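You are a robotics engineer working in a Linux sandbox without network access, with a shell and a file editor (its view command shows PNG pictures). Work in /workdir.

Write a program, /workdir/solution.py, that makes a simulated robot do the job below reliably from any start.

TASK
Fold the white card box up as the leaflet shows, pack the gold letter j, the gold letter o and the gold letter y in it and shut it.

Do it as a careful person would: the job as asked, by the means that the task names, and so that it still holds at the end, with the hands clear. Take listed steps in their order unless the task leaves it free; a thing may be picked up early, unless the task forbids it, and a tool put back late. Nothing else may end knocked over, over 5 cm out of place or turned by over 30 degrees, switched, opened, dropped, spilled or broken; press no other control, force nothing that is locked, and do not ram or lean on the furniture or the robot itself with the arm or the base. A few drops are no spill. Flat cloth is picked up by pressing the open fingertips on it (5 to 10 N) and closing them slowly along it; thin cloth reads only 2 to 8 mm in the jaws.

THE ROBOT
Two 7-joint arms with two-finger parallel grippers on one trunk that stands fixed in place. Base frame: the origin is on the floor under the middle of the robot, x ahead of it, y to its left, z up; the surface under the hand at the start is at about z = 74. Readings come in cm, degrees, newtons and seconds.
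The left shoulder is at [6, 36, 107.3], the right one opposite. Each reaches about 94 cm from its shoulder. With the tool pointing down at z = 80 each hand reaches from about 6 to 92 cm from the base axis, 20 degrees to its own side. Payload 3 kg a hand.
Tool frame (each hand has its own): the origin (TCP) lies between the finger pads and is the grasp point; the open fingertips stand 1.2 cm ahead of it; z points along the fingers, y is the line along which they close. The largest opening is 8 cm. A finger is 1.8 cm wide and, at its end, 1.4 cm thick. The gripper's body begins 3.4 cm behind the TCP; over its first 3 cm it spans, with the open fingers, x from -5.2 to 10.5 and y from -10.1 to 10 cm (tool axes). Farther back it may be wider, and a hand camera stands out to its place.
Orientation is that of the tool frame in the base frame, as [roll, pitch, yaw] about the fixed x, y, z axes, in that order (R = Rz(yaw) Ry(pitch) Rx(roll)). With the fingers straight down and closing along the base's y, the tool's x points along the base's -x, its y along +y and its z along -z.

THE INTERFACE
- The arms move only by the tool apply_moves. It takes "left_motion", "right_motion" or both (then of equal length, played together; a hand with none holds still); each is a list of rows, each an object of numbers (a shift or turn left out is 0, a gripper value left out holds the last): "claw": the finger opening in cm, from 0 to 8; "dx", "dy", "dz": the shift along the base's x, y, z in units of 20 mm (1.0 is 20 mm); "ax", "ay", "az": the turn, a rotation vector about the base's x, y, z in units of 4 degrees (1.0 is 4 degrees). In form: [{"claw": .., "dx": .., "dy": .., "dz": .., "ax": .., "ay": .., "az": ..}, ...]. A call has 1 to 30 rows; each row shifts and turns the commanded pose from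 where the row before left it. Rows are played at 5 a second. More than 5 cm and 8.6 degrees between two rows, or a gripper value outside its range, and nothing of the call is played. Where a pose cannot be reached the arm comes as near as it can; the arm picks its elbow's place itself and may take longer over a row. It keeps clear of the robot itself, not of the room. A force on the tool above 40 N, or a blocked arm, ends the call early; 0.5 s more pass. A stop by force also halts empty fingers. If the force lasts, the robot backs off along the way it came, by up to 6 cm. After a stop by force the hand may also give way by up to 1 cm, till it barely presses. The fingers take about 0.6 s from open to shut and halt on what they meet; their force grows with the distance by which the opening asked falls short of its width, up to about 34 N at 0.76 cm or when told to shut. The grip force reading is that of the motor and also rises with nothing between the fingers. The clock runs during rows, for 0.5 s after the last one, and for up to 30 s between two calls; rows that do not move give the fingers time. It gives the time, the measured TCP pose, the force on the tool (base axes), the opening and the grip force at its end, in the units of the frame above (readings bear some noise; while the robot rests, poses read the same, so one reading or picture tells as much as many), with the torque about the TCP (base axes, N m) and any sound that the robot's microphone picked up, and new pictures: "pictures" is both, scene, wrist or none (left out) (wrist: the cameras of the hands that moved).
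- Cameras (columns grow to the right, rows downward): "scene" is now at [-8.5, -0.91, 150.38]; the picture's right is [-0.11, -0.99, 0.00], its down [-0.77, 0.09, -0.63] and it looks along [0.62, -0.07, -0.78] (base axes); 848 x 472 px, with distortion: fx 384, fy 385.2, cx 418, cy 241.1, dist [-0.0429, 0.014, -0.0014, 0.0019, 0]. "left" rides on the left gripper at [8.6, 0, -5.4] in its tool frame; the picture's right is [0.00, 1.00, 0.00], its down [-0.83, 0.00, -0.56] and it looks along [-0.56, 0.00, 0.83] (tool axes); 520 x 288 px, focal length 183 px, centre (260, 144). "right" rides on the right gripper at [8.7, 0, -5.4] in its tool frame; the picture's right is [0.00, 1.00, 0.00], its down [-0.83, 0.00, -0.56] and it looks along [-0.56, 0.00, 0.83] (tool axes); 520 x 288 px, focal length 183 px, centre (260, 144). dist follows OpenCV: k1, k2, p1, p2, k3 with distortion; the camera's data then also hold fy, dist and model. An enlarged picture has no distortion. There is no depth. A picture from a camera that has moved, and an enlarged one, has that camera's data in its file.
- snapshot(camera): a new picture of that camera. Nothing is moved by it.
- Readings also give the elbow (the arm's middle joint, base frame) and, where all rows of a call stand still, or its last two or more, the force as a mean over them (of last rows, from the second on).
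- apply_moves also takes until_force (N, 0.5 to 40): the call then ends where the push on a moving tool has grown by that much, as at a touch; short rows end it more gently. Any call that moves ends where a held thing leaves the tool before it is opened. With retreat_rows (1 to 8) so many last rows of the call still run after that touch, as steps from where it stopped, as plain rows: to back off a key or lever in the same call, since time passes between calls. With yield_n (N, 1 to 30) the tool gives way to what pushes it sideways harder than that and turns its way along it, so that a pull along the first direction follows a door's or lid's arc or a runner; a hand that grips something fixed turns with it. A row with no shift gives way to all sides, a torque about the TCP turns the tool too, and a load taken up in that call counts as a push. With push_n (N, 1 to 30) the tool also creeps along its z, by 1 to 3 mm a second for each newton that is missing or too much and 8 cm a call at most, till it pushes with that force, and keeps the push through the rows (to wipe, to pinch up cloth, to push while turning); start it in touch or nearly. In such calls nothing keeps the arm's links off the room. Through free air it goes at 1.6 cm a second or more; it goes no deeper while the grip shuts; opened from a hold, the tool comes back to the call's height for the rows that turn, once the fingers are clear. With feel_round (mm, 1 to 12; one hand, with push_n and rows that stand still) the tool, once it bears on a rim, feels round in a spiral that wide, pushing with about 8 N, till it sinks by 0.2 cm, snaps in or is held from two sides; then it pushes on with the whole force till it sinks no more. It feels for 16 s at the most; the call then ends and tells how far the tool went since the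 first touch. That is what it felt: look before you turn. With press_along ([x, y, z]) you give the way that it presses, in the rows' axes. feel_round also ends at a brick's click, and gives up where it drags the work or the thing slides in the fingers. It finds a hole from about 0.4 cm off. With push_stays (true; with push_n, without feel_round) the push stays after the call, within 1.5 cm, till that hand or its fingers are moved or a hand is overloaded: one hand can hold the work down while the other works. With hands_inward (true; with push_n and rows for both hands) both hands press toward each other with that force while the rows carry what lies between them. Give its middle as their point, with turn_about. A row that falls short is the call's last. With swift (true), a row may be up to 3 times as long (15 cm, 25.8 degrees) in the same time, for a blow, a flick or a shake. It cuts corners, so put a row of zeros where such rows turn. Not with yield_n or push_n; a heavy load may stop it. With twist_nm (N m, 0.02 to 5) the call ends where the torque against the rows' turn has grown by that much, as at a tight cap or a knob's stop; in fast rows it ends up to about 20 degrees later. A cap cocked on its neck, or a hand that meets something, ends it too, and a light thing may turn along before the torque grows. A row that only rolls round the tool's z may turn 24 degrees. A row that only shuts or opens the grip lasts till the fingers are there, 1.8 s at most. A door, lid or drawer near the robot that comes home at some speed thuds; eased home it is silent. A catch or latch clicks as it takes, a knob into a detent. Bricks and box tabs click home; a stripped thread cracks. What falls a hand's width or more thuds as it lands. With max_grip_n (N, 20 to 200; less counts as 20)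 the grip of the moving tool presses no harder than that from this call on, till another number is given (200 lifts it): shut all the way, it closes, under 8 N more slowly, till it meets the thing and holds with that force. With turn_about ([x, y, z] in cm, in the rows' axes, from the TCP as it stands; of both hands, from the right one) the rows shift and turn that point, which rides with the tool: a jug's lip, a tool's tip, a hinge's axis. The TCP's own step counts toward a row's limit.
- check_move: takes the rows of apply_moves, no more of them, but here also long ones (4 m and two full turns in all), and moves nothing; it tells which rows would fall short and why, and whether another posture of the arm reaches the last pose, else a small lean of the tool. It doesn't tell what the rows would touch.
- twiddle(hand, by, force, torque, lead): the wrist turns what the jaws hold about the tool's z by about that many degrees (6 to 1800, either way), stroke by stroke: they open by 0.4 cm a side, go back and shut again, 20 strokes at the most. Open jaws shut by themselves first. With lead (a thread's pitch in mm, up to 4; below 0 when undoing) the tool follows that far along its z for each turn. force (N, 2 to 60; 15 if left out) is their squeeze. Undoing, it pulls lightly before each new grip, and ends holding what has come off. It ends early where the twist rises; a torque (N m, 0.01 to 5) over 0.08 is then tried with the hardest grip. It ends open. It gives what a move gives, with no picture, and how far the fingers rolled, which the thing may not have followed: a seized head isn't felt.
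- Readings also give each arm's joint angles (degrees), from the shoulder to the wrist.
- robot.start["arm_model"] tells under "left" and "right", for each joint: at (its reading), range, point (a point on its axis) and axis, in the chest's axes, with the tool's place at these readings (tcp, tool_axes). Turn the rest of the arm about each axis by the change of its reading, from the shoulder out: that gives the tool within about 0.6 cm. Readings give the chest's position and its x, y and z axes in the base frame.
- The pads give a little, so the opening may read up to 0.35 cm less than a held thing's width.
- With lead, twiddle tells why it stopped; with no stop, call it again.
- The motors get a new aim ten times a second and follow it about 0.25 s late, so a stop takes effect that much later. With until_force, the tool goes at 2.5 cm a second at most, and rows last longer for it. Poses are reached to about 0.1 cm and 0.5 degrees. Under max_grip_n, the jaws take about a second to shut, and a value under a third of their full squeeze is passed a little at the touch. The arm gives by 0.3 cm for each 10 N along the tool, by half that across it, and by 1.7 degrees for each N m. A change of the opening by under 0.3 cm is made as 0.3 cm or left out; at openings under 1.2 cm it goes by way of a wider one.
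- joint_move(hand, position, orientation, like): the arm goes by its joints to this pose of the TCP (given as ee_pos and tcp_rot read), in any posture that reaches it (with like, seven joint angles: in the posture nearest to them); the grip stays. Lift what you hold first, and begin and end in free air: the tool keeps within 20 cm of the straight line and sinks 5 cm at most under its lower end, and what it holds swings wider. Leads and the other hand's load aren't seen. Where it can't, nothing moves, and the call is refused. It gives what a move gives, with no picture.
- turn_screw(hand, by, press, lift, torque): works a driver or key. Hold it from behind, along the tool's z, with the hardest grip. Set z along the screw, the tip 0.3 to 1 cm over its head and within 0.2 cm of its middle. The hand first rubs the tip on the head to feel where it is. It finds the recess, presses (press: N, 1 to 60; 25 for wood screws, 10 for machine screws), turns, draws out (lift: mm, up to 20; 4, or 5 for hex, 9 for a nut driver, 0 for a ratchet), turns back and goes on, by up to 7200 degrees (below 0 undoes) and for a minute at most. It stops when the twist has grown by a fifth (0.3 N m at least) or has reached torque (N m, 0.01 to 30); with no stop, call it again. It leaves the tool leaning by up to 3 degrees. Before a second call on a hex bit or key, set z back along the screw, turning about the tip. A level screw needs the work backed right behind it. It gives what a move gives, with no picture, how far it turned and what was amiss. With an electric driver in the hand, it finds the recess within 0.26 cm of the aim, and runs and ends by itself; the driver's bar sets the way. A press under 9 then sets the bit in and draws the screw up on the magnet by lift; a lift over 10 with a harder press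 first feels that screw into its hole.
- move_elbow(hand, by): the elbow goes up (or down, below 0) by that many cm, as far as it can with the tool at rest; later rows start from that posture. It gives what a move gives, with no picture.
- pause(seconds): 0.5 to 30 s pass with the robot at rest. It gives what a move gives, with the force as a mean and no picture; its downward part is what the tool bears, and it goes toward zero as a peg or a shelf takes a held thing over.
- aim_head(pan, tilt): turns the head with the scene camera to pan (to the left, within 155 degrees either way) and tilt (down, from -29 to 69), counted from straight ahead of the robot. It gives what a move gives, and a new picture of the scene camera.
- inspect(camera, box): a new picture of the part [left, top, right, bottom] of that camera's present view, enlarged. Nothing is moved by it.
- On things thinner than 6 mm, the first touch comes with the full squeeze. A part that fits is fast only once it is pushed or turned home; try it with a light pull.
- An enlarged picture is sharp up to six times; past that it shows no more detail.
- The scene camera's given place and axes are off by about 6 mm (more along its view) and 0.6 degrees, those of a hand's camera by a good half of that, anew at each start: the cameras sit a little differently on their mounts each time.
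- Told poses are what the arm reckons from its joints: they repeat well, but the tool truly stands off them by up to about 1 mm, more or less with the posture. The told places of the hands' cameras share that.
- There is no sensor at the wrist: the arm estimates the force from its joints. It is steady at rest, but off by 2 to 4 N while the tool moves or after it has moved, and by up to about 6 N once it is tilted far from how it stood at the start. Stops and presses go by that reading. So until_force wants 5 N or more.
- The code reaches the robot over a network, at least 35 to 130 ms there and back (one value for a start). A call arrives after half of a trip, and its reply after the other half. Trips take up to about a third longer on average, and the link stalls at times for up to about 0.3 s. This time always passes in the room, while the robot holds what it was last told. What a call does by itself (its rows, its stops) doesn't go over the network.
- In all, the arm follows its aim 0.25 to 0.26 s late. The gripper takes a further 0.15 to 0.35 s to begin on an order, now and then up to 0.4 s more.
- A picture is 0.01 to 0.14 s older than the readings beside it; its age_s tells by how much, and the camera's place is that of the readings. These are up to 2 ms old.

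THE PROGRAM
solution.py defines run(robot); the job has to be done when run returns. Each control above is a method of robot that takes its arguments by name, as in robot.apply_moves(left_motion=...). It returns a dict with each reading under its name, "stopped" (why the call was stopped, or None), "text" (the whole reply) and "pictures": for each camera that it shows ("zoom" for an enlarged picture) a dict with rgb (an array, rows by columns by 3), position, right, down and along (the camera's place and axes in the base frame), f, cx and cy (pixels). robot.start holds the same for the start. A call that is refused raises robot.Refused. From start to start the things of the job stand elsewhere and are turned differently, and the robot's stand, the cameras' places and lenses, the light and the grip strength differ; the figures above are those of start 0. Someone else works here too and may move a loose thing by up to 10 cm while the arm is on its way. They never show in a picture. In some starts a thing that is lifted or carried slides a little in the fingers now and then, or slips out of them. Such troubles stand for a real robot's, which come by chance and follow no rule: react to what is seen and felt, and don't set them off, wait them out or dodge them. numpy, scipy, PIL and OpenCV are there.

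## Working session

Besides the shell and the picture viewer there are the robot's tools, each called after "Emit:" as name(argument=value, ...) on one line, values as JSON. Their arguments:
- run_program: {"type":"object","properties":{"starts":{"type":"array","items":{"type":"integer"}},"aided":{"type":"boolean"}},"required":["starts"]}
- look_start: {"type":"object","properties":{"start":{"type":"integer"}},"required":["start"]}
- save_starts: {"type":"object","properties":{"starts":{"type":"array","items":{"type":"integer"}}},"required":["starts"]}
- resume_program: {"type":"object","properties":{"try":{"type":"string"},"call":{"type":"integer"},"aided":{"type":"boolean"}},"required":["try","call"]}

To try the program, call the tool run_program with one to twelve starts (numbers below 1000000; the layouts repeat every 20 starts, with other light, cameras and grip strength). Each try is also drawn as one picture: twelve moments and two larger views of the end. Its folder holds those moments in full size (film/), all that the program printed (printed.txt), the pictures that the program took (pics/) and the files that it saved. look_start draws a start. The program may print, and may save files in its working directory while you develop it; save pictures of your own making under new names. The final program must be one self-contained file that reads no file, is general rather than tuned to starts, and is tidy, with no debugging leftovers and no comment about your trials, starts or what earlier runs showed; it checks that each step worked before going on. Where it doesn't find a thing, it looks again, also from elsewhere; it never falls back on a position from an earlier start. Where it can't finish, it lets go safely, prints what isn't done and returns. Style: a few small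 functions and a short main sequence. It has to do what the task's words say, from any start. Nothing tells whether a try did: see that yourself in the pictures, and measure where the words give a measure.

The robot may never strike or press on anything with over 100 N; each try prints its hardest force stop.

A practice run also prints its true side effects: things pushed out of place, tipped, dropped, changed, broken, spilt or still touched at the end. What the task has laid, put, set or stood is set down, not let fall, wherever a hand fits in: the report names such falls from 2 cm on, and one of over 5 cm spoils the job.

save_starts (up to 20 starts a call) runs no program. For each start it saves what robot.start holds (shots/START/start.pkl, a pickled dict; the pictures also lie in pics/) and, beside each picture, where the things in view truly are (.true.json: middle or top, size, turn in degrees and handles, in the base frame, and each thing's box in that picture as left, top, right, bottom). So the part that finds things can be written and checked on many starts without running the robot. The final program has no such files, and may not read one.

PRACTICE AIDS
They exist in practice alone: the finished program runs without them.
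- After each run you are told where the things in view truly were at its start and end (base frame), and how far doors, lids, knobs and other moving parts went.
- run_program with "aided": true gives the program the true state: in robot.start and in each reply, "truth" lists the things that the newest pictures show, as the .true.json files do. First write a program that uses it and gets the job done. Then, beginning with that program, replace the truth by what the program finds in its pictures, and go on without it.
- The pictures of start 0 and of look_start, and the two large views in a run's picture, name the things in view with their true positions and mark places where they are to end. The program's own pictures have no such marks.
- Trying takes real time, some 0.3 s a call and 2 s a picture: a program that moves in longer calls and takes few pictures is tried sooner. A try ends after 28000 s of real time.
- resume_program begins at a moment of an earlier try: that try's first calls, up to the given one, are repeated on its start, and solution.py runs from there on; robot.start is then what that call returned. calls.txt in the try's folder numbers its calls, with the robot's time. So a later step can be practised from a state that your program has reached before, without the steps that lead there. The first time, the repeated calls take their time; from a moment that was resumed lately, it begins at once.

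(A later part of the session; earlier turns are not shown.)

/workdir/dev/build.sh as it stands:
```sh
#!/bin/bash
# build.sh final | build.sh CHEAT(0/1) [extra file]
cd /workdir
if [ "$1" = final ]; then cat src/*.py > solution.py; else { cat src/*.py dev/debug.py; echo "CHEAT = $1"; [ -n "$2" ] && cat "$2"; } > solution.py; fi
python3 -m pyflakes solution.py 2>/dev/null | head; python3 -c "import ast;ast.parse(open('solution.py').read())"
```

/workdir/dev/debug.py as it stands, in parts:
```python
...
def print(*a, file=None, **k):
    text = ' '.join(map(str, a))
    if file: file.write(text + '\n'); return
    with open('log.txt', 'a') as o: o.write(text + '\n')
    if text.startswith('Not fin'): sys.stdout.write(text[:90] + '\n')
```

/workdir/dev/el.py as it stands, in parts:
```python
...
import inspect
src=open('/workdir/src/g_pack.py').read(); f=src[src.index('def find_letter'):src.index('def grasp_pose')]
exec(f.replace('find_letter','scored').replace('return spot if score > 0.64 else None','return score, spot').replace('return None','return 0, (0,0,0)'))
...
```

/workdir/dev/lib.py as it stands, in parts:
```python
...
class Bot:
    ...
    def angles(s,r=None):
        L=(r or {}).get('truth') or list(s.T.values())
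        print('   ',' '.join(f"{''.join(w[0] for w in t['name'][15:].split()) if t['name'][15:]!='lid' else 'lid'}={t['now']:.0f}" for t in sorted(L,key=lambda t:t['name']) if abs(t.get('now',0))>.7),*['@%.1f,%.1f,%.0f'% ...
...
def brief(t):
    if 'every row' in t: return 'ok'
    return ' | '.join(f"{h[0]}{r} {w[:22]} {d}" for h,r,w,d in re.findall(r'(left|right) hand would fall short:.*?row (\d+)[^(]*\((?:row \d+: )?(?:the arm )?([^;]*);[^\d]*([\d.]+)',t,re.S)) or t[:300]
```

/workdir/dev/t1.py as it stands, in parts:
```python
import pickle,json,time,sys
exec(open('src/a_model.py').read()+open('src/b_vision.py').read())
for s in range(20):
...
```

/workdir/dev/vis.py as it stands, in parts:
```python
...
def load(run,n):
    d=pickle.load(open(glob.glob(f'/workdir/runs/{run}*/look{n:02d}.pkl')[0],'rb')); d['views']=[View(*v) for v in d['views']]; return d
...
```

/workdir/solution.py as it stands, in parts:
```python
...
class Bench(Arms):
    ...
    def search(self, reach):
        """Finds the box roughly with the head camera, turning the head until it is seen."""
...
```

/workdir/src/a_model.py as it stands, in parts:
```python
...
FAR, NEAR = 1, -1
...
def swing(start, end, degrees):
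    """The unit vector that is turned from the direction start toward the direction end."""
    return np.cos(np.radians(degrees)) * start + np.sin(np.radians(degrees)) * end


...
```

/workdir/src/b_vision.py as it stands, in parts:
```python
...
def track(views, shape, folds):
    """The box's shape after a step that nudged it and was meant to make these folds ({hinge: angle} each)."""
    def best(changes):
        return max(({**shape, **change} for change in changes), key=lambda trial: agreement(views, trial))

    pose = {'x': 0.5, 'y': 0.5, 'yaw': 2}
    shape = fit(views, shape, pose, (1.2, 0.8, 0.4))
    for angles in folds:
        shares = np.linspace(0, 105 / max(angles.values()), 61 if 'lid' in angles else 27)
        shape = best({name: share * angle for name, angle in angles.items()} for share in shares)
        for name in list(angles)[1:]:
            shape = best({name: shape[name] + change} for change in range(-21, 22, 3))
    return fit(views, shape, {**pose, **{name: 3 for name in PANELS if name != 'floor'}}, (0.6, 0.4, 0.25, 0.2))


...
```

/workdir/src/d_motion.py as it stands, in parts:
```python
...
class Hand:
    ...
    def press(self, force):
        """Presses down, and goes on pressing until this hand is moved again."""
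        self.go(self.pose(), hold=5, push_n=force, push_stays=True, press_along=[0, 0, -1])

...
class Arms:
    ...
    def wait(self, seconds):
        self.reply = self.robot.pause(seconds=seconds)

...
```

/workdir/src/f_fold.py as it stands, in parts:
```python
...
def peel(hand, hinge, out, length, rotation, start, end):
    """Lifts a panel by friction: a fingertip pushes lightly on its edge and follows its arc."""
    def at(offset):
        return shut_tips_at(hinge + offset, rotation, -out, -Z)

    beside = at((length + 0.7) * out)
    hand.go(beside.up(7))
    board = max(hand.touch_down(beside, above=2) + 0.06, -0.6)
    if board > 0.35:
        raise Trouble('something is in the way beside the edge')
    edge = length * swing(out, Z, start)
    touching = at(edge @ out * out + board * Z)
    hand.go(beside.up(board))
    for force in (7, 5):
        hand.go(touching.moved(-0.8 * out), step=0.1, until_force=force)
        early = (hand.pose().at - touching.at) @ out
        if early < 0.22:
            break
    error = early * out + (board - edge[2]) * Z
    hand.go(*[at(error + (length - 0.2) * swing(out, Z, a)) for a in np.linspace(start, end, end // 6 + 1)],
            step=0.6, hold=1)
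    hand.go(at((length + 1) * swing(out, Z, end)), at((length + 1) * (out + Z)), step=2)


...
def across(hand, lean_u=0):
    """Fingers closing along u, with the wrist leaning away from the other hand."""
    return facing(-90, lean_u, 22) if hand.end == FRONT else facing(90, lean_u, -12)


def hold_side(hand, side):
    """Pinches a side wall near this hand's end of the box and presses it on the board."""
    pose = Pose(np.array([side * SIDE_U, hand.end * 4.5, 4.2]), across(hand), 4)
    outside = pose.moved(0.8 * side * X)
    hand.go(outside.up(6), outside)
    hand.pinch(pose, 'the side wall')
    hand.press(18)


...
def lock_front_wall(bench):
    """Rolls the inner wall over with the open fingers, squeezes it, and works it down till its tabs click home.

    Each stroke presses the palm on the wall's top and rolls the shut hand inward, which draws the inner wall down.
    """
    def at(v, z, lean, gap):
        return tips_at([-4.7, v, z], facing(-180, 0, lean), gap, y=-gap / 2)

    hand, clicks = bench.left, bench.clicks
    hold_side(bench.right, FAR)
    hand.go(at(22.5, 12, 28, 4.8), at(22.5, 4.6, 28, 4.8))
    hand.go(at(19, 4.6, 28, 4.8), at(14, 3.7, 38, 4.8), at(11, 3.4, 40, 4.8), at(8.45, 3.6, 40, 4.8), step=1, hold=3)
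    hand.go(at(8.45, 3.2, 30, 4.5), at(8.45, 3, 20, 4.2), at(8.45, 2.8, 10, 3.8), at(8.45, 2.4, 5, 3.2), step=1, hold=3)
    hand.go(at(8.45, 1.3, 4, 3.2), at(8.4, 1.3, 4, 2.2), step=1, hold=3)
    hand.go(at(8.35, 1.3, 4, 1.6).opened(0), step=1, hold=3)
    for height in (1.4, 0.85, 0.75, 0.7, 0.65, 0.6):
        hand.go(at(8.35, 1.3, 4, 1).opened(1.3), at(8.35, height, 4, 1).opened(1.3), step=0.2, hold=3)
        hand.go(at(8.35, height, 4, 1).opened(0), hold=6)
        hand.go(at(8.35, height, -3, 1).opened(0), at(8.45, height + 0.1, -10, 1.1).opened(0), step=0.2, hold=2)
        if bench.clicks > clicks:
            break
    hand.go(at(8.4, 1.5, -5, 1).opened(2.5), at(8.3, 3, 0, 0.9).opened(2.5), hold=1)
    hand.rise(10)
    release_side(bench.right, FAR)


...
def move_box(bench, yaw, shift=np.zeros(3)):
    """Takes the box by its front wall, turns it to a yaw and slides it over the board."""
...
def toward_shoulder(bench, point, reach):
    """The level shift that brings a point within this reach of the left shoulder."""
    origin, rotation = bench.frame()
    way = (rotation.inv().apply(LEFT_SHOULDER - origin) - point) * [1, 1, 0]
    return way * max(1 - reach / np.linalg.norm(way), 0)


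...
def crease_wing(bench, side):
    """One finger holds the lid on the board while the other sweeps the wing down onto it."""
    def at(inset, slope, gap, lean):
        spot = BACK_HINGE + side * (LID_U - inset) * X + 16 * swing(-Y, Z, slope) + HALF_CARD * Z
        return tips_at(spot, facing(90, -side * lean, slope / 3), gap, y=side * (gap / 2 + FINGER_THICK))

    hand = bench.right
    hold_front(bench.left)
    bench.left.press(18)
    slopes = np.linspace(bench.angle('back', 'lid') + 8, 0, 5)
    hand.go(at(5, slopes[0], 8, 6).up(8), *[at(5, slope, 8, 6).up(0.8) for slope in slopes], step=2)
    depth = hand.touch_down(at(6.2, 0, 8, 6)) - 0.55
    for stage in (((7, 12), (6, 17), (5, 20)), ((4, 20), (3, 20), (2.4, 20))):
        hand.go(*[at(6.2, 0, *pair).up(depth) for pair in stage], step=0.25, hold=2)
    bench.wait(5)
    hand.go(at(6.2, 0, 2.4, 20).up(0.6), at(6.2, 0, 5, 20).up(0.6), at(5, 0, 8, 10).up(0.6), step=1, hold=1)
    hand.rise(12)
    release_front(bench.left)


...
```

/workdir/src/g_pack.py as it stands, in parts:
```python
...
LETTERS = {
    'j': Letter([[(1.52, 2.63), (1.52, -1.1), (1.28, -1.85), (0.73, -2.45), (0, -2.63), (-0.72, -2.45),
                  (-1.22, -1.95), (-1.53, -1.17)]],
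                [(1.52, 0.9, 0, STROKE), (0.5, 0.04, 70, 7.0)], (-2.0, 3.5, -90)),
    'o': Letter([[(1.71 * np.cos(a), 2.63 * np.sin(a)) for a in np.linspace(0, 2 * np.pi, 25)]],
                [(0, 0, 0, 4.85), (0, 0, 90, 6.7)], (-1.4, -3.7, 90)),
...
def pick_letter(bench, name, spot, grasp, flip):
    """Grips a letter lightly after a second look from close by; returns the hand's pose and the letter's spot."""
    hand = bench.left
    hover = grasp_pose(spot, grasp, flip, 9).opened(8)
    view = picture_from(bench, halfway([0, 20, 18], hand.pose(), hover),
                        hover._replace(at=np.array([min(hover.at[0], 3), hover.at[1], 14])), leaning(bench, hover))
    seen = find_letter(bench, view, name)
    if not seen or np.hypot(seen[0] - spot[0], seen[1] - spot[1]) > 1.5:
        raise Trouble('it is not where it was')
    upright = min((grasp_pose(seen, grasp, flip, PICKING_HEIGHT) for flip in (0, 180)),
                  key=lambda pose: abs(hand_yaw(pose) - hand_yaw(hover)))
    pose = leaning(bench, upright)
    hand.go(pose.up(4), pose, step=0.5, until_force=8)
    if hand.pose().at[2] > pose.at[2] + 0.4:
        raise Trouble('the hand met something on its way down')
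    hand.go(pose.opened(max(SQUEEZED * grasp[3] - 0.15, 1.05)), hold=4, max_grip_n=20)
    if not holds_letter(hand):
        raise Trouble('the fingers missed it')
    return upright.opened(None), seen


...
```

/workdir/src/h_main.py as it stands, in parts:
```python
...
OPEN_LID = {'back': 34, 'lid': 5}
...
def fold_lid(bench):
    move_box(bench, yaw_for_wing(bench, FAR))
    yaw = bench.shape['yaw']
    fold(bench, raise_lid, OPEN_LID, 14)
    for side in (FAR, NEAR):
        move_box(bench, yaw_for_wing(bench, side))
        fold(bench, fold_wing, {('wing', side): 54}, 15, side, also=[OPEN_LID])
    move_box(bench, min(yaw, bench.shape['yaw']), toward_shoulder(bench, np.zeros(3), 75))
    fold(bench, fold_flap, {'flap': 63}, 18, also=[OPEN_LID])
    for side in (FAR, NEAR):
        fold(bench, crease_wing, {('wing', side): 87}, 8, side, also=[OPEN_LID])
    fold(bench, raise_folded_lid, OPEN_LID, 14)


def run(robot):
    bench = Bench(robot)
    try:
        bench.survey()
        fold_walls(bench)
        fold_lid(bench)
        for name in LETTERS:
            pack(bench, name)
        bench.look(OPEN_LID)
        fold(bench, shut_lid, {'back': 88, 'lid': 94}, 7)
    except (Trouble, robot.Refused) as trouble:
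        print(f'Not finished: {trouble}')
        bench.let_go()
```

```bash
cd /workdir
python3 - <<'E'
import pickle,glob,re
for d in sorted(glob.glob('/workdir/runs/078*')+glob.glob('/workdir/runs/081*')):
    L=[pickle.load(open(f,'rb')) for f in sorted(glob.glob(d+'/look*.pkl'))]
    i=[k for k,p in enumerate(L) if p['tag']=='shut_lid']
    if not i: continue
    T=L[i[0]-1]['true']; S=L[i[0]-1]['shape']; T2=L[i[0]]['true']
    g=lambda T,k:'%.1f'%T.get(k,0)
    print(d[-11:],'wings',g(T,('wing',1)),g(T,('wing',-1)),'sides',g(T,('side',1)),g(T,('side',-1)),'bears',g(T,('ear',1,-1)),g(T,('ear',-1,-1)),'lid',g(T,'back'),g(T,'lid'),'x',g(T,'x'),g(T,'yaw'),'seen',g(S,('wing',1)),g(S,('wing',-1)),'->',g(T2,'lid'),g(T2,('wing',1)),g(T2,('wing',-1)))
E
grep -E "swing_lid_over|press_front" runs/081_start97/trace.txt | sed -n 5,13p | cut -c1-125; grep -E "swing_lid_over" runs/081_start99/trace.txt | cut -c1-125; grep -h "pull_closer" runs/081_start96/trace.txt | cut -c1-100; head -4 runs/081_start96/log.txt | cut -c1-160
```

```text
078_start61 wings 89.7 85.1 sides 90.0 89.0 bears 87.8 90.8 lid 31.1 -0.4 x 54.6 14.0 seen 90.0 84.9 -> 94.7 89.4 88.1
078_start62 wings 84.4 82.7 sides 89.6 88.8 bears 90.1 90.6 lid 32.1 -0.3 x 52.6 7.0 seen 82.7 82.1 -> 94.5 88.1 88.1
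078_start64 wings 89.1 88.7 sides 89.6 89.0 bears 90.1 93.0 lid 30.3 -0.4 x 54.4 5.0 seen 88.3 83.9 -> 94.7 88.2 88.6
078_start66 wings 91.3 89.7 sides 90.1 88.9 bears 90.1 92.3 lid 30.6 -0.4 x 43.9 -3.0 seen 91.0 88.2 -> 94.7 90.6 89.0
078_start74 wings 88.1 84.6 sides 89.9 88.8 bears 89.9 91.7 lid 23.7 6.9 x 50.1 6.0 seen 88.5 84.8 -> 94.7 88.1 88.1
078_start78 wings 87.1 87.4 sides 89.9 88.9 bears 91.8 91.4 lid 23.4 7.4 x 46.9 4.0 seen 87.5 87.7 -> 94.7 88.1 88.1
081_start85 wings 88.8 87.3 sides 89.8 88.8 bears 90.0 89.9 lid 29.3 -0.5 x 50.5 2.0 seen 87.3 86.1 -> 94.7 88.5 88.1
081_start87 wings 87.3 88.0 sides 90.1 89.0 bears 89.7 91.4 lid 13.7 11.8 x 50.6 3.0 seen 88.7 87.1 -> 94.5 88.1 88.1
081_start88 wings 84.3 88.0 sides 90.0 89.4 bears 89.6 91.7 lid 24.8 7.1 x 58.1 4.0 seen 84.3 88.0 -> 17.4 81.7 88.0
081_start90 wings 87.7 86.8 sides 90.5 88.9 bears 89.1 91.8 lid 29.0 -0.5 x 59.9 -9.0 seen 86.4 81.7 -> 94.7 88.1 88.1
081_start91 wings 88.1 89.2 sides 90.4 88.8 bears 90.1 91.4 lid 27.0 4.5 x 51.0 9.0 seen 88.8 84.2 -> 94.7 88.1 88.9
081_start96 wings 83.3 84.9 sides 90.2 88.8 bears 89.3 92.5 lid 20.7 13.3 x 65.7 -8.0 seen 85.4 83.1 -> 17.8 80.7 84.9
081_start97 wings 85.9 86.4 sides 90.5 88.8 bears 90.3 89.0 lid 25.2 6.3 x 55.2 3.0 seen 85.8 85.9 -> 17.3 83.7 86.3
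081_start99 wings 87.5 85.5 sides 90.4 88.8 bears 89.4 90.8 lid 29.7 1.4 x 53.1 4.0 seen 87.8 84.8 -> 94.5 88.1 88.1
322 press_front:754 l [54.78 -8.19 85.87] F[0 2 2] g7.95/0.1 q[-32  84  70 113 -79  22 -18]
323 press_front:755 l [54.93 -8.27 82.38] F[2 2 4] g7.95/0.1 q[-30  84  65 111 -78  17 -19]
324 press_front:755 l [54.96 -8.2  81.75] F[1 2 4] g7.95/0.1 q[-29  84  64 110 -78  16 -19]
325 press_front:756 l [54.95 -8.22 81.67] F[ 0  4 15] g7.95/0.1 q[-29  85  64 110 -78  16 -20]
326 swing_lid_over:900 r [ 56.73 -44.69  82.17] F[-1 -2  1] g7.95/0.0 q[-93  83  73 119 -44  62 -88]
327 swing_lid_over:901 r [ 55.8  -27.06  93.  ] F[-1 -2 -1] g7.95/0.0 q[-85  76  83 133 -42  50 -67]
328 swing_lid_over:902 r [ 55.86 -27.22  82.7 ] F[ 0 -3  0] g7.95/0.2 q[-80  80  70 130 -49  43 -72]
329 swing_lid_over:903 r [ 55.88 -23.04  85.81] F[-2 -5  2] g7.95/0.1 q[-74  72  74 132 -51  41 -61]
340 press_front:754 l [54.85 -6.26 85.69] F[1 2 2] g7.95/0.1 q[-36  87  71 115 -83  24 -17]
332 swing_lid_over:900 r [ 54.98 -39.27  82.37] F[-1  0  1] g8.02/0.0 q[-92  81  72 126 -45  56 -85]
333 swing_lid_over:901 r [ 53.71 -21.5   92.95] F[ 0 -2  1] g8.02/0.1 q[-81  74  82 137 -44  44 -62]
334 swing_lid_over:902 r [ 53.69 -21.64  82.62] F[-2  0  2] g8.02/0.0 q[-75  78  68 134 -51  36 -67]
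335 swing_lid_over:903 r [ 53.55 -14.59  86.17] F[-1 -1  2] g8.02/0.0 q[-61  61  72 134 -54  34 -42]
336 swing_lid_over:903 r [ 53.5  -17.94  84.19] F[0 0 1] g8.02/0.0 q[-57  47  64 138 -29  24  22]
13 pull_closer:588 r [ 82.77 -13.18  83.68] F[ 2 -1  1] g7.99/0.0 q[-20  78  65  68 -82  60  49]
14 pull_closer:589 r [ 82.83 -13.11  77.13] F[3 0 1] g7.99/0.0 q[-17  84  62  64 -85  56  48]
15 pull_closer:589 r [ 82.81 -13.11  76.71] F[1 1 1] g7.99/0.1 q[-17  84  62  64 -85  56  48]
16 pull_closer:591 r [ 77.84 -13.09  78.74] F[ 0 -2 -3] g7.99/0.0 q[-25  76  62  81 -86  55  57]
12 t34 survey z75.23 a237  mv -0.2,0.0,1 err 0.06 -0.03 -0.3  search -0.1,0.5,0 search -0.3,0.6,0
18 t51 look a232  mv 0.0,0.0,0 err -0.03 -0.10 -0.1 
32 t80 lift_side a246 sF=12 mv 0.0,-0.1,0 err 0.05 -0.06 -0.3 
46 t110 lift_side a241 sF=28 mv -0.1,0.1,0 err 0.00 -0.09 0.1 
```

```bash
cd /workdir; for r in 081_start96 081_start97 078_start66; do echo $r; grep -E "crease_wing:86[2-6]" runs/$r/trace.txt | head -5 | cut -c1-80; done; grep -E "fold_flap|crease" runs/081_start96/log.txt | cut -c1-130;  grep -E "move_box|^2[0-4][0-9] t" runs/081_start96/log.txt | cut -c1-100; grep move_box runs/081_start96/trace.txt | cut -c1-90
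```

```text
081_start96
249 crease_wing:862 r [ 70.47 -36.32  78.12] F[ 0 -1 -2] g7.99/0.1 q[-52  64  58
250 crease_wing:863 r [ 69.33 -36.17  77.82] F[ 2 -2 -1] g7.99/0.1 q[-53  63  57
251 crease_wing:863 r [ 69.24 -36.1   77.37] F[ 1 -1  0] g7.99/0.1 q[-53  64  58
252 crease_wing:865 r [ 67.39 -35.77  77.92] F[ 5 -4 11] g4.97/0.2 q[-55  57  53
253 crease_wing:865 r [ 66.37 -35.67  77.54] F[ 9 -4 12] g2.41/0.0 q[-55  56  53
081_start97
247 crease_wing:862 r [ 64.72 -40.13  77.99] F[ 0 -2  2] g7.95/0.1 q[-72  80  73
248 crease_wing:863 r [ 63.54 -40.21  77.76] F[ 1 -2  0] g7.95/0.0 q[-74  79  72
249 crease_wing:863 r [ 63.54 -40.23  77.29] F[ 0 -1  2] g7.95/0.1 q[-73  79  72
250 crease_wing:865 r [ 61.84 -40.39  77.85] F[ 6 -4 12] g4.93/0.0 q[ -81   78  
251 crease_wing:865 r [ 60.67 -40.47  77.47] F[ 7 -4 12] g2.32/0.0 q[ -82   78  
078_start66
256 crease_wing:863 r [ 50.36 -37.22  78.1 ] F[0 0 2] g7.99/0.1 q[-85  63  69 14
257 crease_wing:864 r [ 50.34 -37.17  87.14] F[1 1 0] g7.99/0.0 q[-95  58  85 14
272 crease_wing:863 r [ 33.9  -36.39  78.17] F[1 0 0] g7.99/0.0 q[-118  -13  129
273 crease_wing:864 r [ 33.94 -36.26  87.18] F[ 2  0 -2] g7.99/0.1 q[-137   25  
245 t575 fold_flap a340 back=36 lid=-1 flap=64 mv 0.1,-0.1,-0 err 0.05 -0.05 0.3 rim:71/79 back:12/36 flap:101/64
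261 t612 crease_wing a288 back=-0 lid=-0 wF=83 mv -0.2,-0.1,-1 err 0.08 -0.06 0.8 rim:69/80 flap:97/64 wF:90/83 rF16@crease_wing:8
277 t649 crease_wing a293 back=-0 lid=-0 wN=85 mv 0.3,0.1,1 err 0.12 -0.03 0.4 rim:67/80 inner:105/99 flap:94/64 rF18@crease_wing:
205 t478 raise_lid a292 back=36 lid=-0 mv 0.0,-0.0,0 err -0.02 -0.06 -0.1 
218 t507 fold_wing a288 back=36 lid=-2 wF=55 mv 0.0,-0.1,0 err 0.07 -0.00 0.3 
231 t540 fold_wing a316 back=36 lid=-1 wN=54 mv 0.1,-0.2,-0 err 0.06 -0.10 0.2 rim:74/79
245 t575 fold_flap a340 back=36 lid=-1 flap=64 mv 0.1,-0.1,-0 err 0.05 -0.05 0.3 rim:71/79 back:12/3
184 move_box:737 l [62.5  -1.9  79.48] F[-1  1 -1] g0.94/37.4 q[ -21   78   70   98  -92  
```

```bash
cd /workdir; sed -n 633,637p runs/081_start92/solution.py; grep -E "^(6[89]|7[0-2]|9[0-4]) " runs/081_start92/trace.txt | cut -c1-120; python3 - <<'E'
import pickle,glob,re,numpy as np
for d in sorted(glob.glob('/workdir/runs/078*')+glob.glob('/workdir/runs/081*')):
    fs=sorted(glob.glob(d+'/look*.pkl'))
    if len(fs)<8: continue
    L=[pickle.load(open(f,'rb')) for f in fs[:9]]
    e=np.array([[p['shape'][k]-p['true'][k] for k in('x','y','yaw')] for p in L])
    lifts=[round(p['true'][('side',1)]) for p in L if p['tag']=='lift_side'][:1]
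    tr=[l for l in open(d+'/trace.txt') if ' peel:' in l][:7]
    P=[np.array(re.search(r'\[([^\]]*)\]',l)[1].split(),float) for l in tr]; F=[re.search(r'F\[([^\]]*)\]',l)[1].split() for l in tr]
    T=L[1]['true']; c,s=np.cos(np.radians(T['yaw'])),np.sin(np.radians(T['yaw']))
    U=[(p[0]-T['x'])*c+(p[1]-T['y'])*s for p in P]
    print(d[-7:],'err',np.round(e.mean(0),2),'lift',lifts,'ztouch %.2f zb %.2f'%(P[2][2],P[3][2]),'u',*['%.2f'%u for u in U[3:6]],'F',F[4],F[5])
E
```

```text
    hand.go(outside.up(6), outside)
    hand.pinch(pose, 'the side wall')
    hand.press(18)


68 pin:548 l [42.09 -0.71 83.84] F[ 0 -1  0] g8.0/0.1 q[-40  71  76 134 -86  49   1]
69 pin:549 l [42.06 -0.81 77.25] F[-1  0  2] g8.0/0.1 q[-36  75  67 130 -94  45   3]
70 pin:549 l [42.11 -0.76 76.92] F[0 0 2] g8.0/0.1 q[-35  75  66 130 -95  45   4]
71 pin:550 l [42.11 -0.77 76.88] F[-2  3 24] g8.0/0.0 q[-35  75  66 130 -95  44   4]
72 stand_side:617 r [ 26.53 -15.32  77.83] F[4 0 0] g0.0/30.1 q[-13  16  41 171 -24   0  41]
90 hold_side:633 r [ 32.82 -22.03  79.26] F[ 2 -2  2] g4.0/0.1 q[-39  14  50 172 -21  -3 -59]
91 hold_side:634 r [ 33.57 -22.03  79.25] F[ 1 -1  0] g0.25/39.0 q[-36  14  47 172 -20  -4 -59]
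92 hold_side:635 r [ 33.65 -22.01  79.21] F[0 1 5] g0.25/38.8 q[-35  14  46 172 -20  -4 -59]
93 back_off:424 r [ 33.64 -22.03  79.22] F[ 1 -1  0] g2.25/0.1 q[-35  14  46 172 -20  -4 -59]
94 back_off:425 r [ 33.7  -23.48  86.03] F[ 2 -2 -1] g2.25/0.0 q[-104   27  107  172  -39   24  -48]
start61 err [-0.   -0.15  0.37] lift [27] ztouch 76.57 zb 76.63 u 15.78 14.96 12.33 F ['3', '0', '-2'] ['6', '-1', '-1']
start62 err [-0.03 -0.06 -0.05] lift [26] ztouch 76.54 zb 76.62 u 15.84 15.02 12.38 F ['6', '1', '1'] ['6', '1', '1']
start64 err [0.1  0.08 0.21] lift [26] ztouch 76.56 zb 76.60 u 15.86 14.99 12.33 F ['4', '1', '1'] ['5', '-2', '2']
start66 err [-0.   -0.02 -0.04] lift [27] ztouch 76.56 zb 76.59 u 15.86 15.06 12.36 F ['4', '0', '0'] ['6', '0', '3']
start72 err [ 0.06 -0.04  0.  ] lift [26] ztouch 76.55 zb 76.56 u 15.84 14.95 12.31 F ['5', '2', '0'] ['6', '1', '0']
start74 err [-0.01  0.02  0.19] lift [26] ztouch 76.56 zb 76.60 u 15.79 14.98 12.38 F ['3', '2', '0'] ['6', '-2', '3']
start78 err [-0.07  0.1  -0.08] lift [26] ztouch 76.53 zb 76.58 u 15.81 14.91 12.27 F ['3', '0', '0'] ['5', '-4', '3']
start85 err [0.05 0.01 0.07] lift [26] ztouch 76.59 zb 76.63 u 15.84 14.95 12.36 F ['3', '0', '1'] ['7', '-3', '3']
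start87 err [ 0.11 -0.04  0.37] lift [23] ztouch 76.56 zb 76.58 u 15.91 15.02 12.16 F ['3', '0', '0'] ['0', '-1', '0']
start88 err [ 0.15 -0.   -0.09] lift [26] ztouch 76.54 zb 76.58 u 15.96 14.92 12.32 F ['3', '1', '1'] ['6', '-3', '2']
start90 err [ 0.08 -0.01  0.15] lift [26] ztouch 76.64 zb 76.68 u 15.80 14.94 12.27 F ['3', '3', '-1'] ['7', '1', '-1']
start91 err [-0.    0.08  0.12] lift [17] ztouch 76.56 zb 76.60 u 15.78 14.96 12.15 F ['2', '1', '1'] ['0', '0', '2']
start92 err [ 0.27 -0.02 -0.2 ] lift [13] ztouch 76.57 zb 76.59 u 16.06 14.84 12.26 F ['8', '-2', '2'] ['1', '-1', '0']
start96 err [ 0.08 -0.07  0.1 ] lift [12] ztouch 76.61 zb 76.63 u 15.74 15.08 12.29 F ['2', '0', '0'] ['3', '0', '0']
start97 err [ 0.03 -0.07 -0.01] lift [16] ztouch 76.57 zb 76.58 u 15.82 15.02 12.20 F ['2', '0', '0'] ['2', '-2', '-1']
start99 err [ 0.02 -0.02 -0.07] lift [9] ztouch 76.56 zb 76.59 u 15.86 15.03 12.25 F ['3', '2', '0'] ['-1', '0', '-1']
```

```bash
cd /workdir; python3 - <<'E'
import pickle,glob
print(*['%s %.1f,%.1f,%.0f|'%(p['tag'][:6],p['true']['x'],p['true']['y'],p['true']['yaw']) for p in [pickle.load(open(f,'rb')) for f in sorted(glob.glob('runs/081_start96/look*.pkl'))]][:30:2])
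E
grep -E "pick_letter|carry_letter" runs/081_start96/trace.txt | sed -n 5,7p | cut -c1-85;  grep -E "pick_letter|carry_letter" runs/081_start87/trace.txt | sed -n 5,7p | cut -c1-85; grep -E "pick_letter|carry_letter" runs/081_start88/trace.txt | sed -n '1,4p;11,13p' | cut -c1-85; grep -E "^[0-9]+ j " runs/081_start88/log.txt | head -7 | cut -c1-70;  grep -E "^[0-9]+ j " runs/081_start85/log.txt | head -4 | cut -c1-70
```

```text
survey 67.6,-10.0,0| lift_s 62.7,-10.2,0| lift_s 62.7,-10.2,0| stand_ 63.2,-10.2,1| fold_e 64.0,-10.1,1| fold_e 64.5,-10.1,2| raise_ 65.0,-10.2,3| look 65.4,-10.3,-9| fold_w 65.5,-10.6,-9| fold_f 65.7,-11.0,-9| crease 65.9,-11.1,-8| raise_ 65.7,-12.3,-8| shut_l 66.5,-9.6,-8| shut_l 67.8,-5.2,-7|
315 carry_letter:1108 l [ 64.93 -10.24  79.69] F[-2 -2  0] g1.12/4.0 q[   4   74   58
322 pick_letter:1086 l [70.58 13.89 77.11] F[-1 -2  0] g6.44/0.0 q[-23  66  53  89 -6
323 pick_letter:1089 l [70.57 13.88 77.15] F[-1 -2  0] g3.28/31.9 q[-23  66  53  89 -
296 carry_letter:1104 l [49.43 -7.2  83.98] F[-1  0 -1] g1.16/2.7 q[-17  70  74 108 -
297 carry_letter:1108 l [49.43 -7.22 79.65] F[0 0 0] g1.16/3.4 q[-16  73  70 106 -78 
304 pick_letter:1086 l [60.78 16.54 77.19] F[ 0 -1 -1] g7.99/0.1 q[-37  61  59 113 -7
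283 pick_letter:1086 l [76.83 18.89 77.93] F[ 1 -1  0] g3.07/0.0 q[-23  73  56  75 -6
290 pick_letter:1086 l [77.9  13.98 78.13] F[ 1 -1  1] g3.01/0.0 q[-16  75  55  67 -6
297 pick_letter:1086 l [77.76 14.02 77.32] F[-1  0  5] g3.04/0.2 q[-16  76  55  67 -6
298 pick_letter:1089 l [77.74 14.02 76.87] F[1 0 2] g1.15/7.0 q[-15  76  54  66 -60  
311 carry_letter:1104 l [57.28 -8.54 83.85] F[0 0 0] g3.5/6.4 q[ -8  67  66  92 -66  
312 carry_letter:1104 l [ 57.07 -15.24  83.81] F[1 1 0] g3.5/6.8 q[   2   73   67   7
313 carry_letter:1108 l [ 57.11 -15.16  79.51] F[0 0 0] g3.5/7.0 q[   3   77   65   7
281 j 22.1,30.2,195 true 21.9,30.3,0.9,192 t0 yaw-90
282 j 22.0,30.2,189 true 21.9,30.3,0.9,192 t0 yaw-75
286 j None true 22.3,25.2,0.9,189 t0 yaw-90
287 j 22.5,25.2,189 true 22.3,25.2,0.9,189 t0 yaw-90
288 j 22.5,25.2,189 true 22.3,25.2,0.9,189 t0 yaw-90
289 j 22.6,25.2,189 true 22.3,25.2,0.9,189 t0 yaw-81
293 j None true 22.3,25.2,0.9,189 t0 yaw-90
284 j 22.6,29.1,171 true 22.5,29.1,0.8,169 t0 yaw-90
285 j 22.6,29.1,171 true 22.5,29.1,0.8,169 t0 yaw-99
290 j None true 14.8,28.3,0.8,159 t0 yaw-90
291 j 14.7,28.3,159 true 14.8,28.3,0.8,159 t0 yaw-90
```

```bash
cd /workdir; grep -h -B1 -A1 "slipped" runs/081_start{85,87,88,96}/log.txt | grep -E " None" | sed -E 's/stopped in row ([0-9]+) \(left hand\): the held thing left the tool; th/HL\1/g; s/carry_letter/c/g; s/pick_letter/p/g' | cut -c1-150; awk '$1>=343 && $1<=372' runs/081_start96/trace.txt | grep -E "pick_letter|carry_letter" | cut -c1-78 | head -14
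```

```text
310 o None true 2.5,26.7,0.8,264 t0 yaw-90 grip 3.49/6.7 c:1104 HL7
311 o None true 3.4,25.0,0.8,309 t0 yaw-90 grip 4.45/18.4 c:1104 HL1 c:1104 HL7
326 y None true 14.0,26.6,0.9,0 t0 yaw-90 p:1089 HL5 grip 0.96/33.7
329 o None true 1.1,24.1,0.8,324 t0 yaw-90 grip 3.28/31.9 c:1104 HL1 c:1104 HL5
350 y None true -1.6,16.3,0.8,313 t0 yaw-90 grip 4.97/7.3 c:1104 stopped in row 17 (left hand): the held thing left the tool; t c:1104 left   row 8 (r
360 y None true -1.4,16.5,0.8,319 t0 yaw-90 grip 5.0/11.2 c:1104 HL2 c:1104 left   row 16 (row 16: the arm is stretched; short by 1.0 cm and 2.0 degre
371 y None true 1.2,17.2,0.8,318 t0 yaw-90 p:1089 HL5 grip 1.12/3.9 c:1104 HL8 c:1104 left   row 11 (row 11: the arm is stretched; short by 1.3 cm and
344 pick_letter:1086 l [55.41 10.61 77.18] F[-3 -1  1] g7.99/0.0 q[-20  46  45
345 pick_letter:1089 l [55.38 10.61 77.21] F[-4 -1  3] g4.97/7.3 q[-20  46  45
346 carry_letter:1104 l [67.23 -0.56 83.95] F[-2  0 -2] g4.75/0.0 q[ -2  56  4
347 carry_letter:1104 l [ 70.6  -12.28  83.98] F[-2  0 -2] g4.75/0.0 q[ 29  81
354 pick_letter:1086 l [67.14  3.54 77.19] F[-1 -2 -1] g7.96/0.0 q[  1  56  32
355 pick_letter:1089 l [67.15  3.53 77.24] F[ 0 -2  1] g5.0/11.2 q[  1  56  32
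356 carry_letter:1104 l [67.1   3.53 78.94] F[-3  0 -3] g4.28/14.8 q[  1  54  
357 carry_letter:1104 l [ 70.67 -12.36  83.99] F[ 0  0 -2] g4.82/0.0 q[ 31  79
364 pick_letter:1086 l [65.38  3.13 77.23] F[-1 -2  0] g2.99/0.1 q[  1  53  32
365 pick_letter:1089 l [65.34  3.13 77.19] F[-1 -2 -2] g1.01/0.0 q[  2  53  32
366 pick_letter:1089 l [65.34  3.11 77.19] F[-2 -1  0] g1.12/3.9 q[  2  53  32
367 carry_letter:1104 l [67.96  3.58 83.55] F[ 0 -1 -2] g1.04/0.0 q[  0  50  3
368 carry_letter:1104 l [ 69.63 -13.71  84.03] F[-1 -2  0] g1.04/0.1 q[ 32  79
```

```bash
cd /workdir; python3 - <<'E'
def sub(f,a,b,n=1):
    s=open(f).read(); assert s.count(a)>=1,(f,a); open(f,'w').write(s.replace(a,b,n))
f='src/f_fold.py'
sub(f,"step=0.25, hold=2)\n    bench.wait(5)","step=0.25, hold=2)\n    hand.press(25)\n    bench.wait(5)")
sub(f,'''def hold_side(hand, side):''','''def hold_side(hand, side, lean_u=0):''')
sub(f,"hand.end * 4.5, 4.2]), across(hand), 4)","hand.end * 4.5, 4.2]), across(hand, lean_u), 4)")
sub(f,'''    hand, clicks = bench.left, bench.clicks
    hold_side(bench.right, FAR)''','''    hand, clicks = bench.left, bench.clicks
    hold_side(bench.right, FAR, lean_u=3)''')
sub(f,"(length - 0.2) * swing(out, Z, a)","(length - 0.25) * swing(out, Z, a)")
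sub('src/g_pack.py',"hold=4, max_grip_n=20)","hold=10, max_grip_n=20)")
f='src/h_main.py'
sub(f,"    move_box(bench, min(yaw, bench.shape['yaw']), toward_shoulder(bench, np.zeros(3), 75))\n","    move_box(bench, min(yaw, bench.shape['yaw']))\n")
sub(f,"        for name in LETTERS:\n","        move_box(bench, bench.shape['yaw'], toward_shoulder(bench, np.zeros(3), 73))\n        for name in LETTERS:\n")
sub(f,"{'back': 88, 'lid': 94}, 7)","{'back': 88, 'lid': 94}, 7, also=[OPEN_LID])")
f='src/b_vision.py'
sub(f,"for change in changes), key","for change in [{}, *changes]), key")
sub(f,'''        shares = np.linspace(0, 105 / max(angles.values()), 61 if 'lid' in angles else 27)
''','''        shares = (np.linspace(0, 105, 61) if 'lid' in angles else np.linspace(-12, 104, 30)) / max(angles.values())
''')
E
cat dev/ev.py
```

```text
# replays the looks of runs without truth: ev.py RUNPREFIX...
from vis import *
import os
EXP=dict(lift_inner_wall=(0,28,5),raise_front_wall=(45,32,3),lock_front_wall=(90,80,100),raise_lid=(35,5),raise_folded_lid=(28,5),shut_lid=(88,94))
def replay(folder,quiet=False):
    shape=None; ms=[]
    for f in sorted(glob.glob(folder+'/look*.pkl')):
        d=pickle.load(open(f,'rb')); V=[View(*v) for v in d['views']]; T=d['true']; t=time.time()
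        if len(V)>3:
            mounts={(h,i):.3 for h in('left','right') for i in range(6)}
            shape=fit(V,{k:v for k,v in d['prior'].items() if k not in mounts},{'x':2,'y':2,'yaw':2,**mounts},(2,1.2,.8,.4,.25,.2))
            if not quiet: print('  mounts',np.round([shape[k] for k in mounts],2))
        else:
            if shape is None: shape=d['prior']
            shape=track(V,{**shape,**{k:d['prior'][k] for k in('x','y','yaw')}},d.get('folds') or ([OPEN_LID] if d['tag'] in('fold_flap','crease_wing','fold_wing') else [])+([dict(zip(d['hinges'],EXP.get(d['tag'],[90])))] if d['hinges'] else []))
        m=agreement(V,shape); T=T or d['shape']
        e=[shape[k]-T[k] for k in('x','y','yaw')]
        bad=[k for k in PANELS if k in T and abs(shape.get(k,0)-T[k])>(7 if k in d['hinges'] else 12) and k not in('rim','inner')]
        ms.append(int(m))
        if bad or max(abs(e[0]),abs(e[1]),abs(e[2])/4)>.25 or not quiet: print(f[-6:-4],d['tag'][:16].ljust(16),'%5.2f %5.2f %4.1f'%tuple(e),'%d'%m,*[f'{short(k)}:{shape.get(k,0):.0f}/{T.get(k,0):.0f}' for k in bad])
    print('  agreed',*ms)
def job(folder):
    import io,contextlib
    o=io.StringIO()
    with contextlib.redirect_stdout(o): print(folder[14:]); replay(folder,True)
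    return o.getvalue()
if __name__=='__main__':
    from multiprocessing import Pool
    print(''.join(Pool(6).map(job,[f for r in sys.argv[1:] for f in sorted(glob.glob(f'/workdir/runs/{r}*'))])))
```

```bash
cd /workdir/dev; sed -i "s/d.get('folds') or /([OPEN_LID] if d['tag']=='shut_lid' and len(d['folds'])==1 else [])+list(d['folds']) or /; s/Pool(6)/Pool(2)/" ev.py; sed -i "s/and k not in('rim','inner')\]/and k not in('rim','inner','flap') and not(k=='back' and d['tag']!='shut_lid')]/" ev.py; time python3 ev.py 081_start92 081_start88 081_start97 081_start99 | cut -c1-110 | grep -v "^[0-9]* [a-z_]* *0.2[5-9] .*[0-9]$" | grep -v agreed
```

```text
081_start92
03 survey z75.15     0.26  0.01 -0.2 871
07 lift_side         0.31  0.06  0.0 254
12 fold_ear          0.31  0.01 -0.6 289
16 lock_front_wall   0.22 -0.11 -0.3 215 sN:84/59
19 look              0.30 -0.17 -0.0 304 sN:86/56
21 fold_wing         1.61 -3.34 -0.9 28 front:84/54 lid:8/-1 sN:91/65 wN:63/54
081_start88
14 raise_front_wall  0.12 -0.21 -0.0 264 front:83/44
15 lock_front_wall   0.15 -0.21  0.3 200 front:78/90
21 crease_wing       0.17 -0.30  0.5 233
47 shut_lid          0.08 -0.85 -0.0 163 back:51/43 lid:10/17
49 shut_lid          0.97 -14.48  0.2 -179 back:57/44 lid:30/18
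53 shut_lid          0.18 -0.26 -0.3 17
081_start97
35 shut_lid          0.00 -0.77  0.5 69
081_start99
15 raise_front_wall -0.01 -0.19 -0.5 229 front:85/43

real	0m57.757s
user	1m50.358s
sys	0m0.304s
```

```bash
cd /workdir; dev/build.sh 0; cat > dev/brief.sh <<'E'
#!/bin/bash
# brief.sh RUN [starts]: log.py without the usual harmless misreads
python3 /workdir/dev/log.py "$@" | sed -E 's/<[0-9]+ (fold_flap|crease_wi|raise_fol|raise_fro|look|shut_lid)( (back|flap|front):[-0-9/]+| search [-0-9.,]+| rF2[0-9]@crease_wing:[0-9]+)+>//g; s/While packing the letter //g; s/ +/ /g' | cut -c1-1300
E
chmod +x dev/brief.sh
```

```text
(no output)
```

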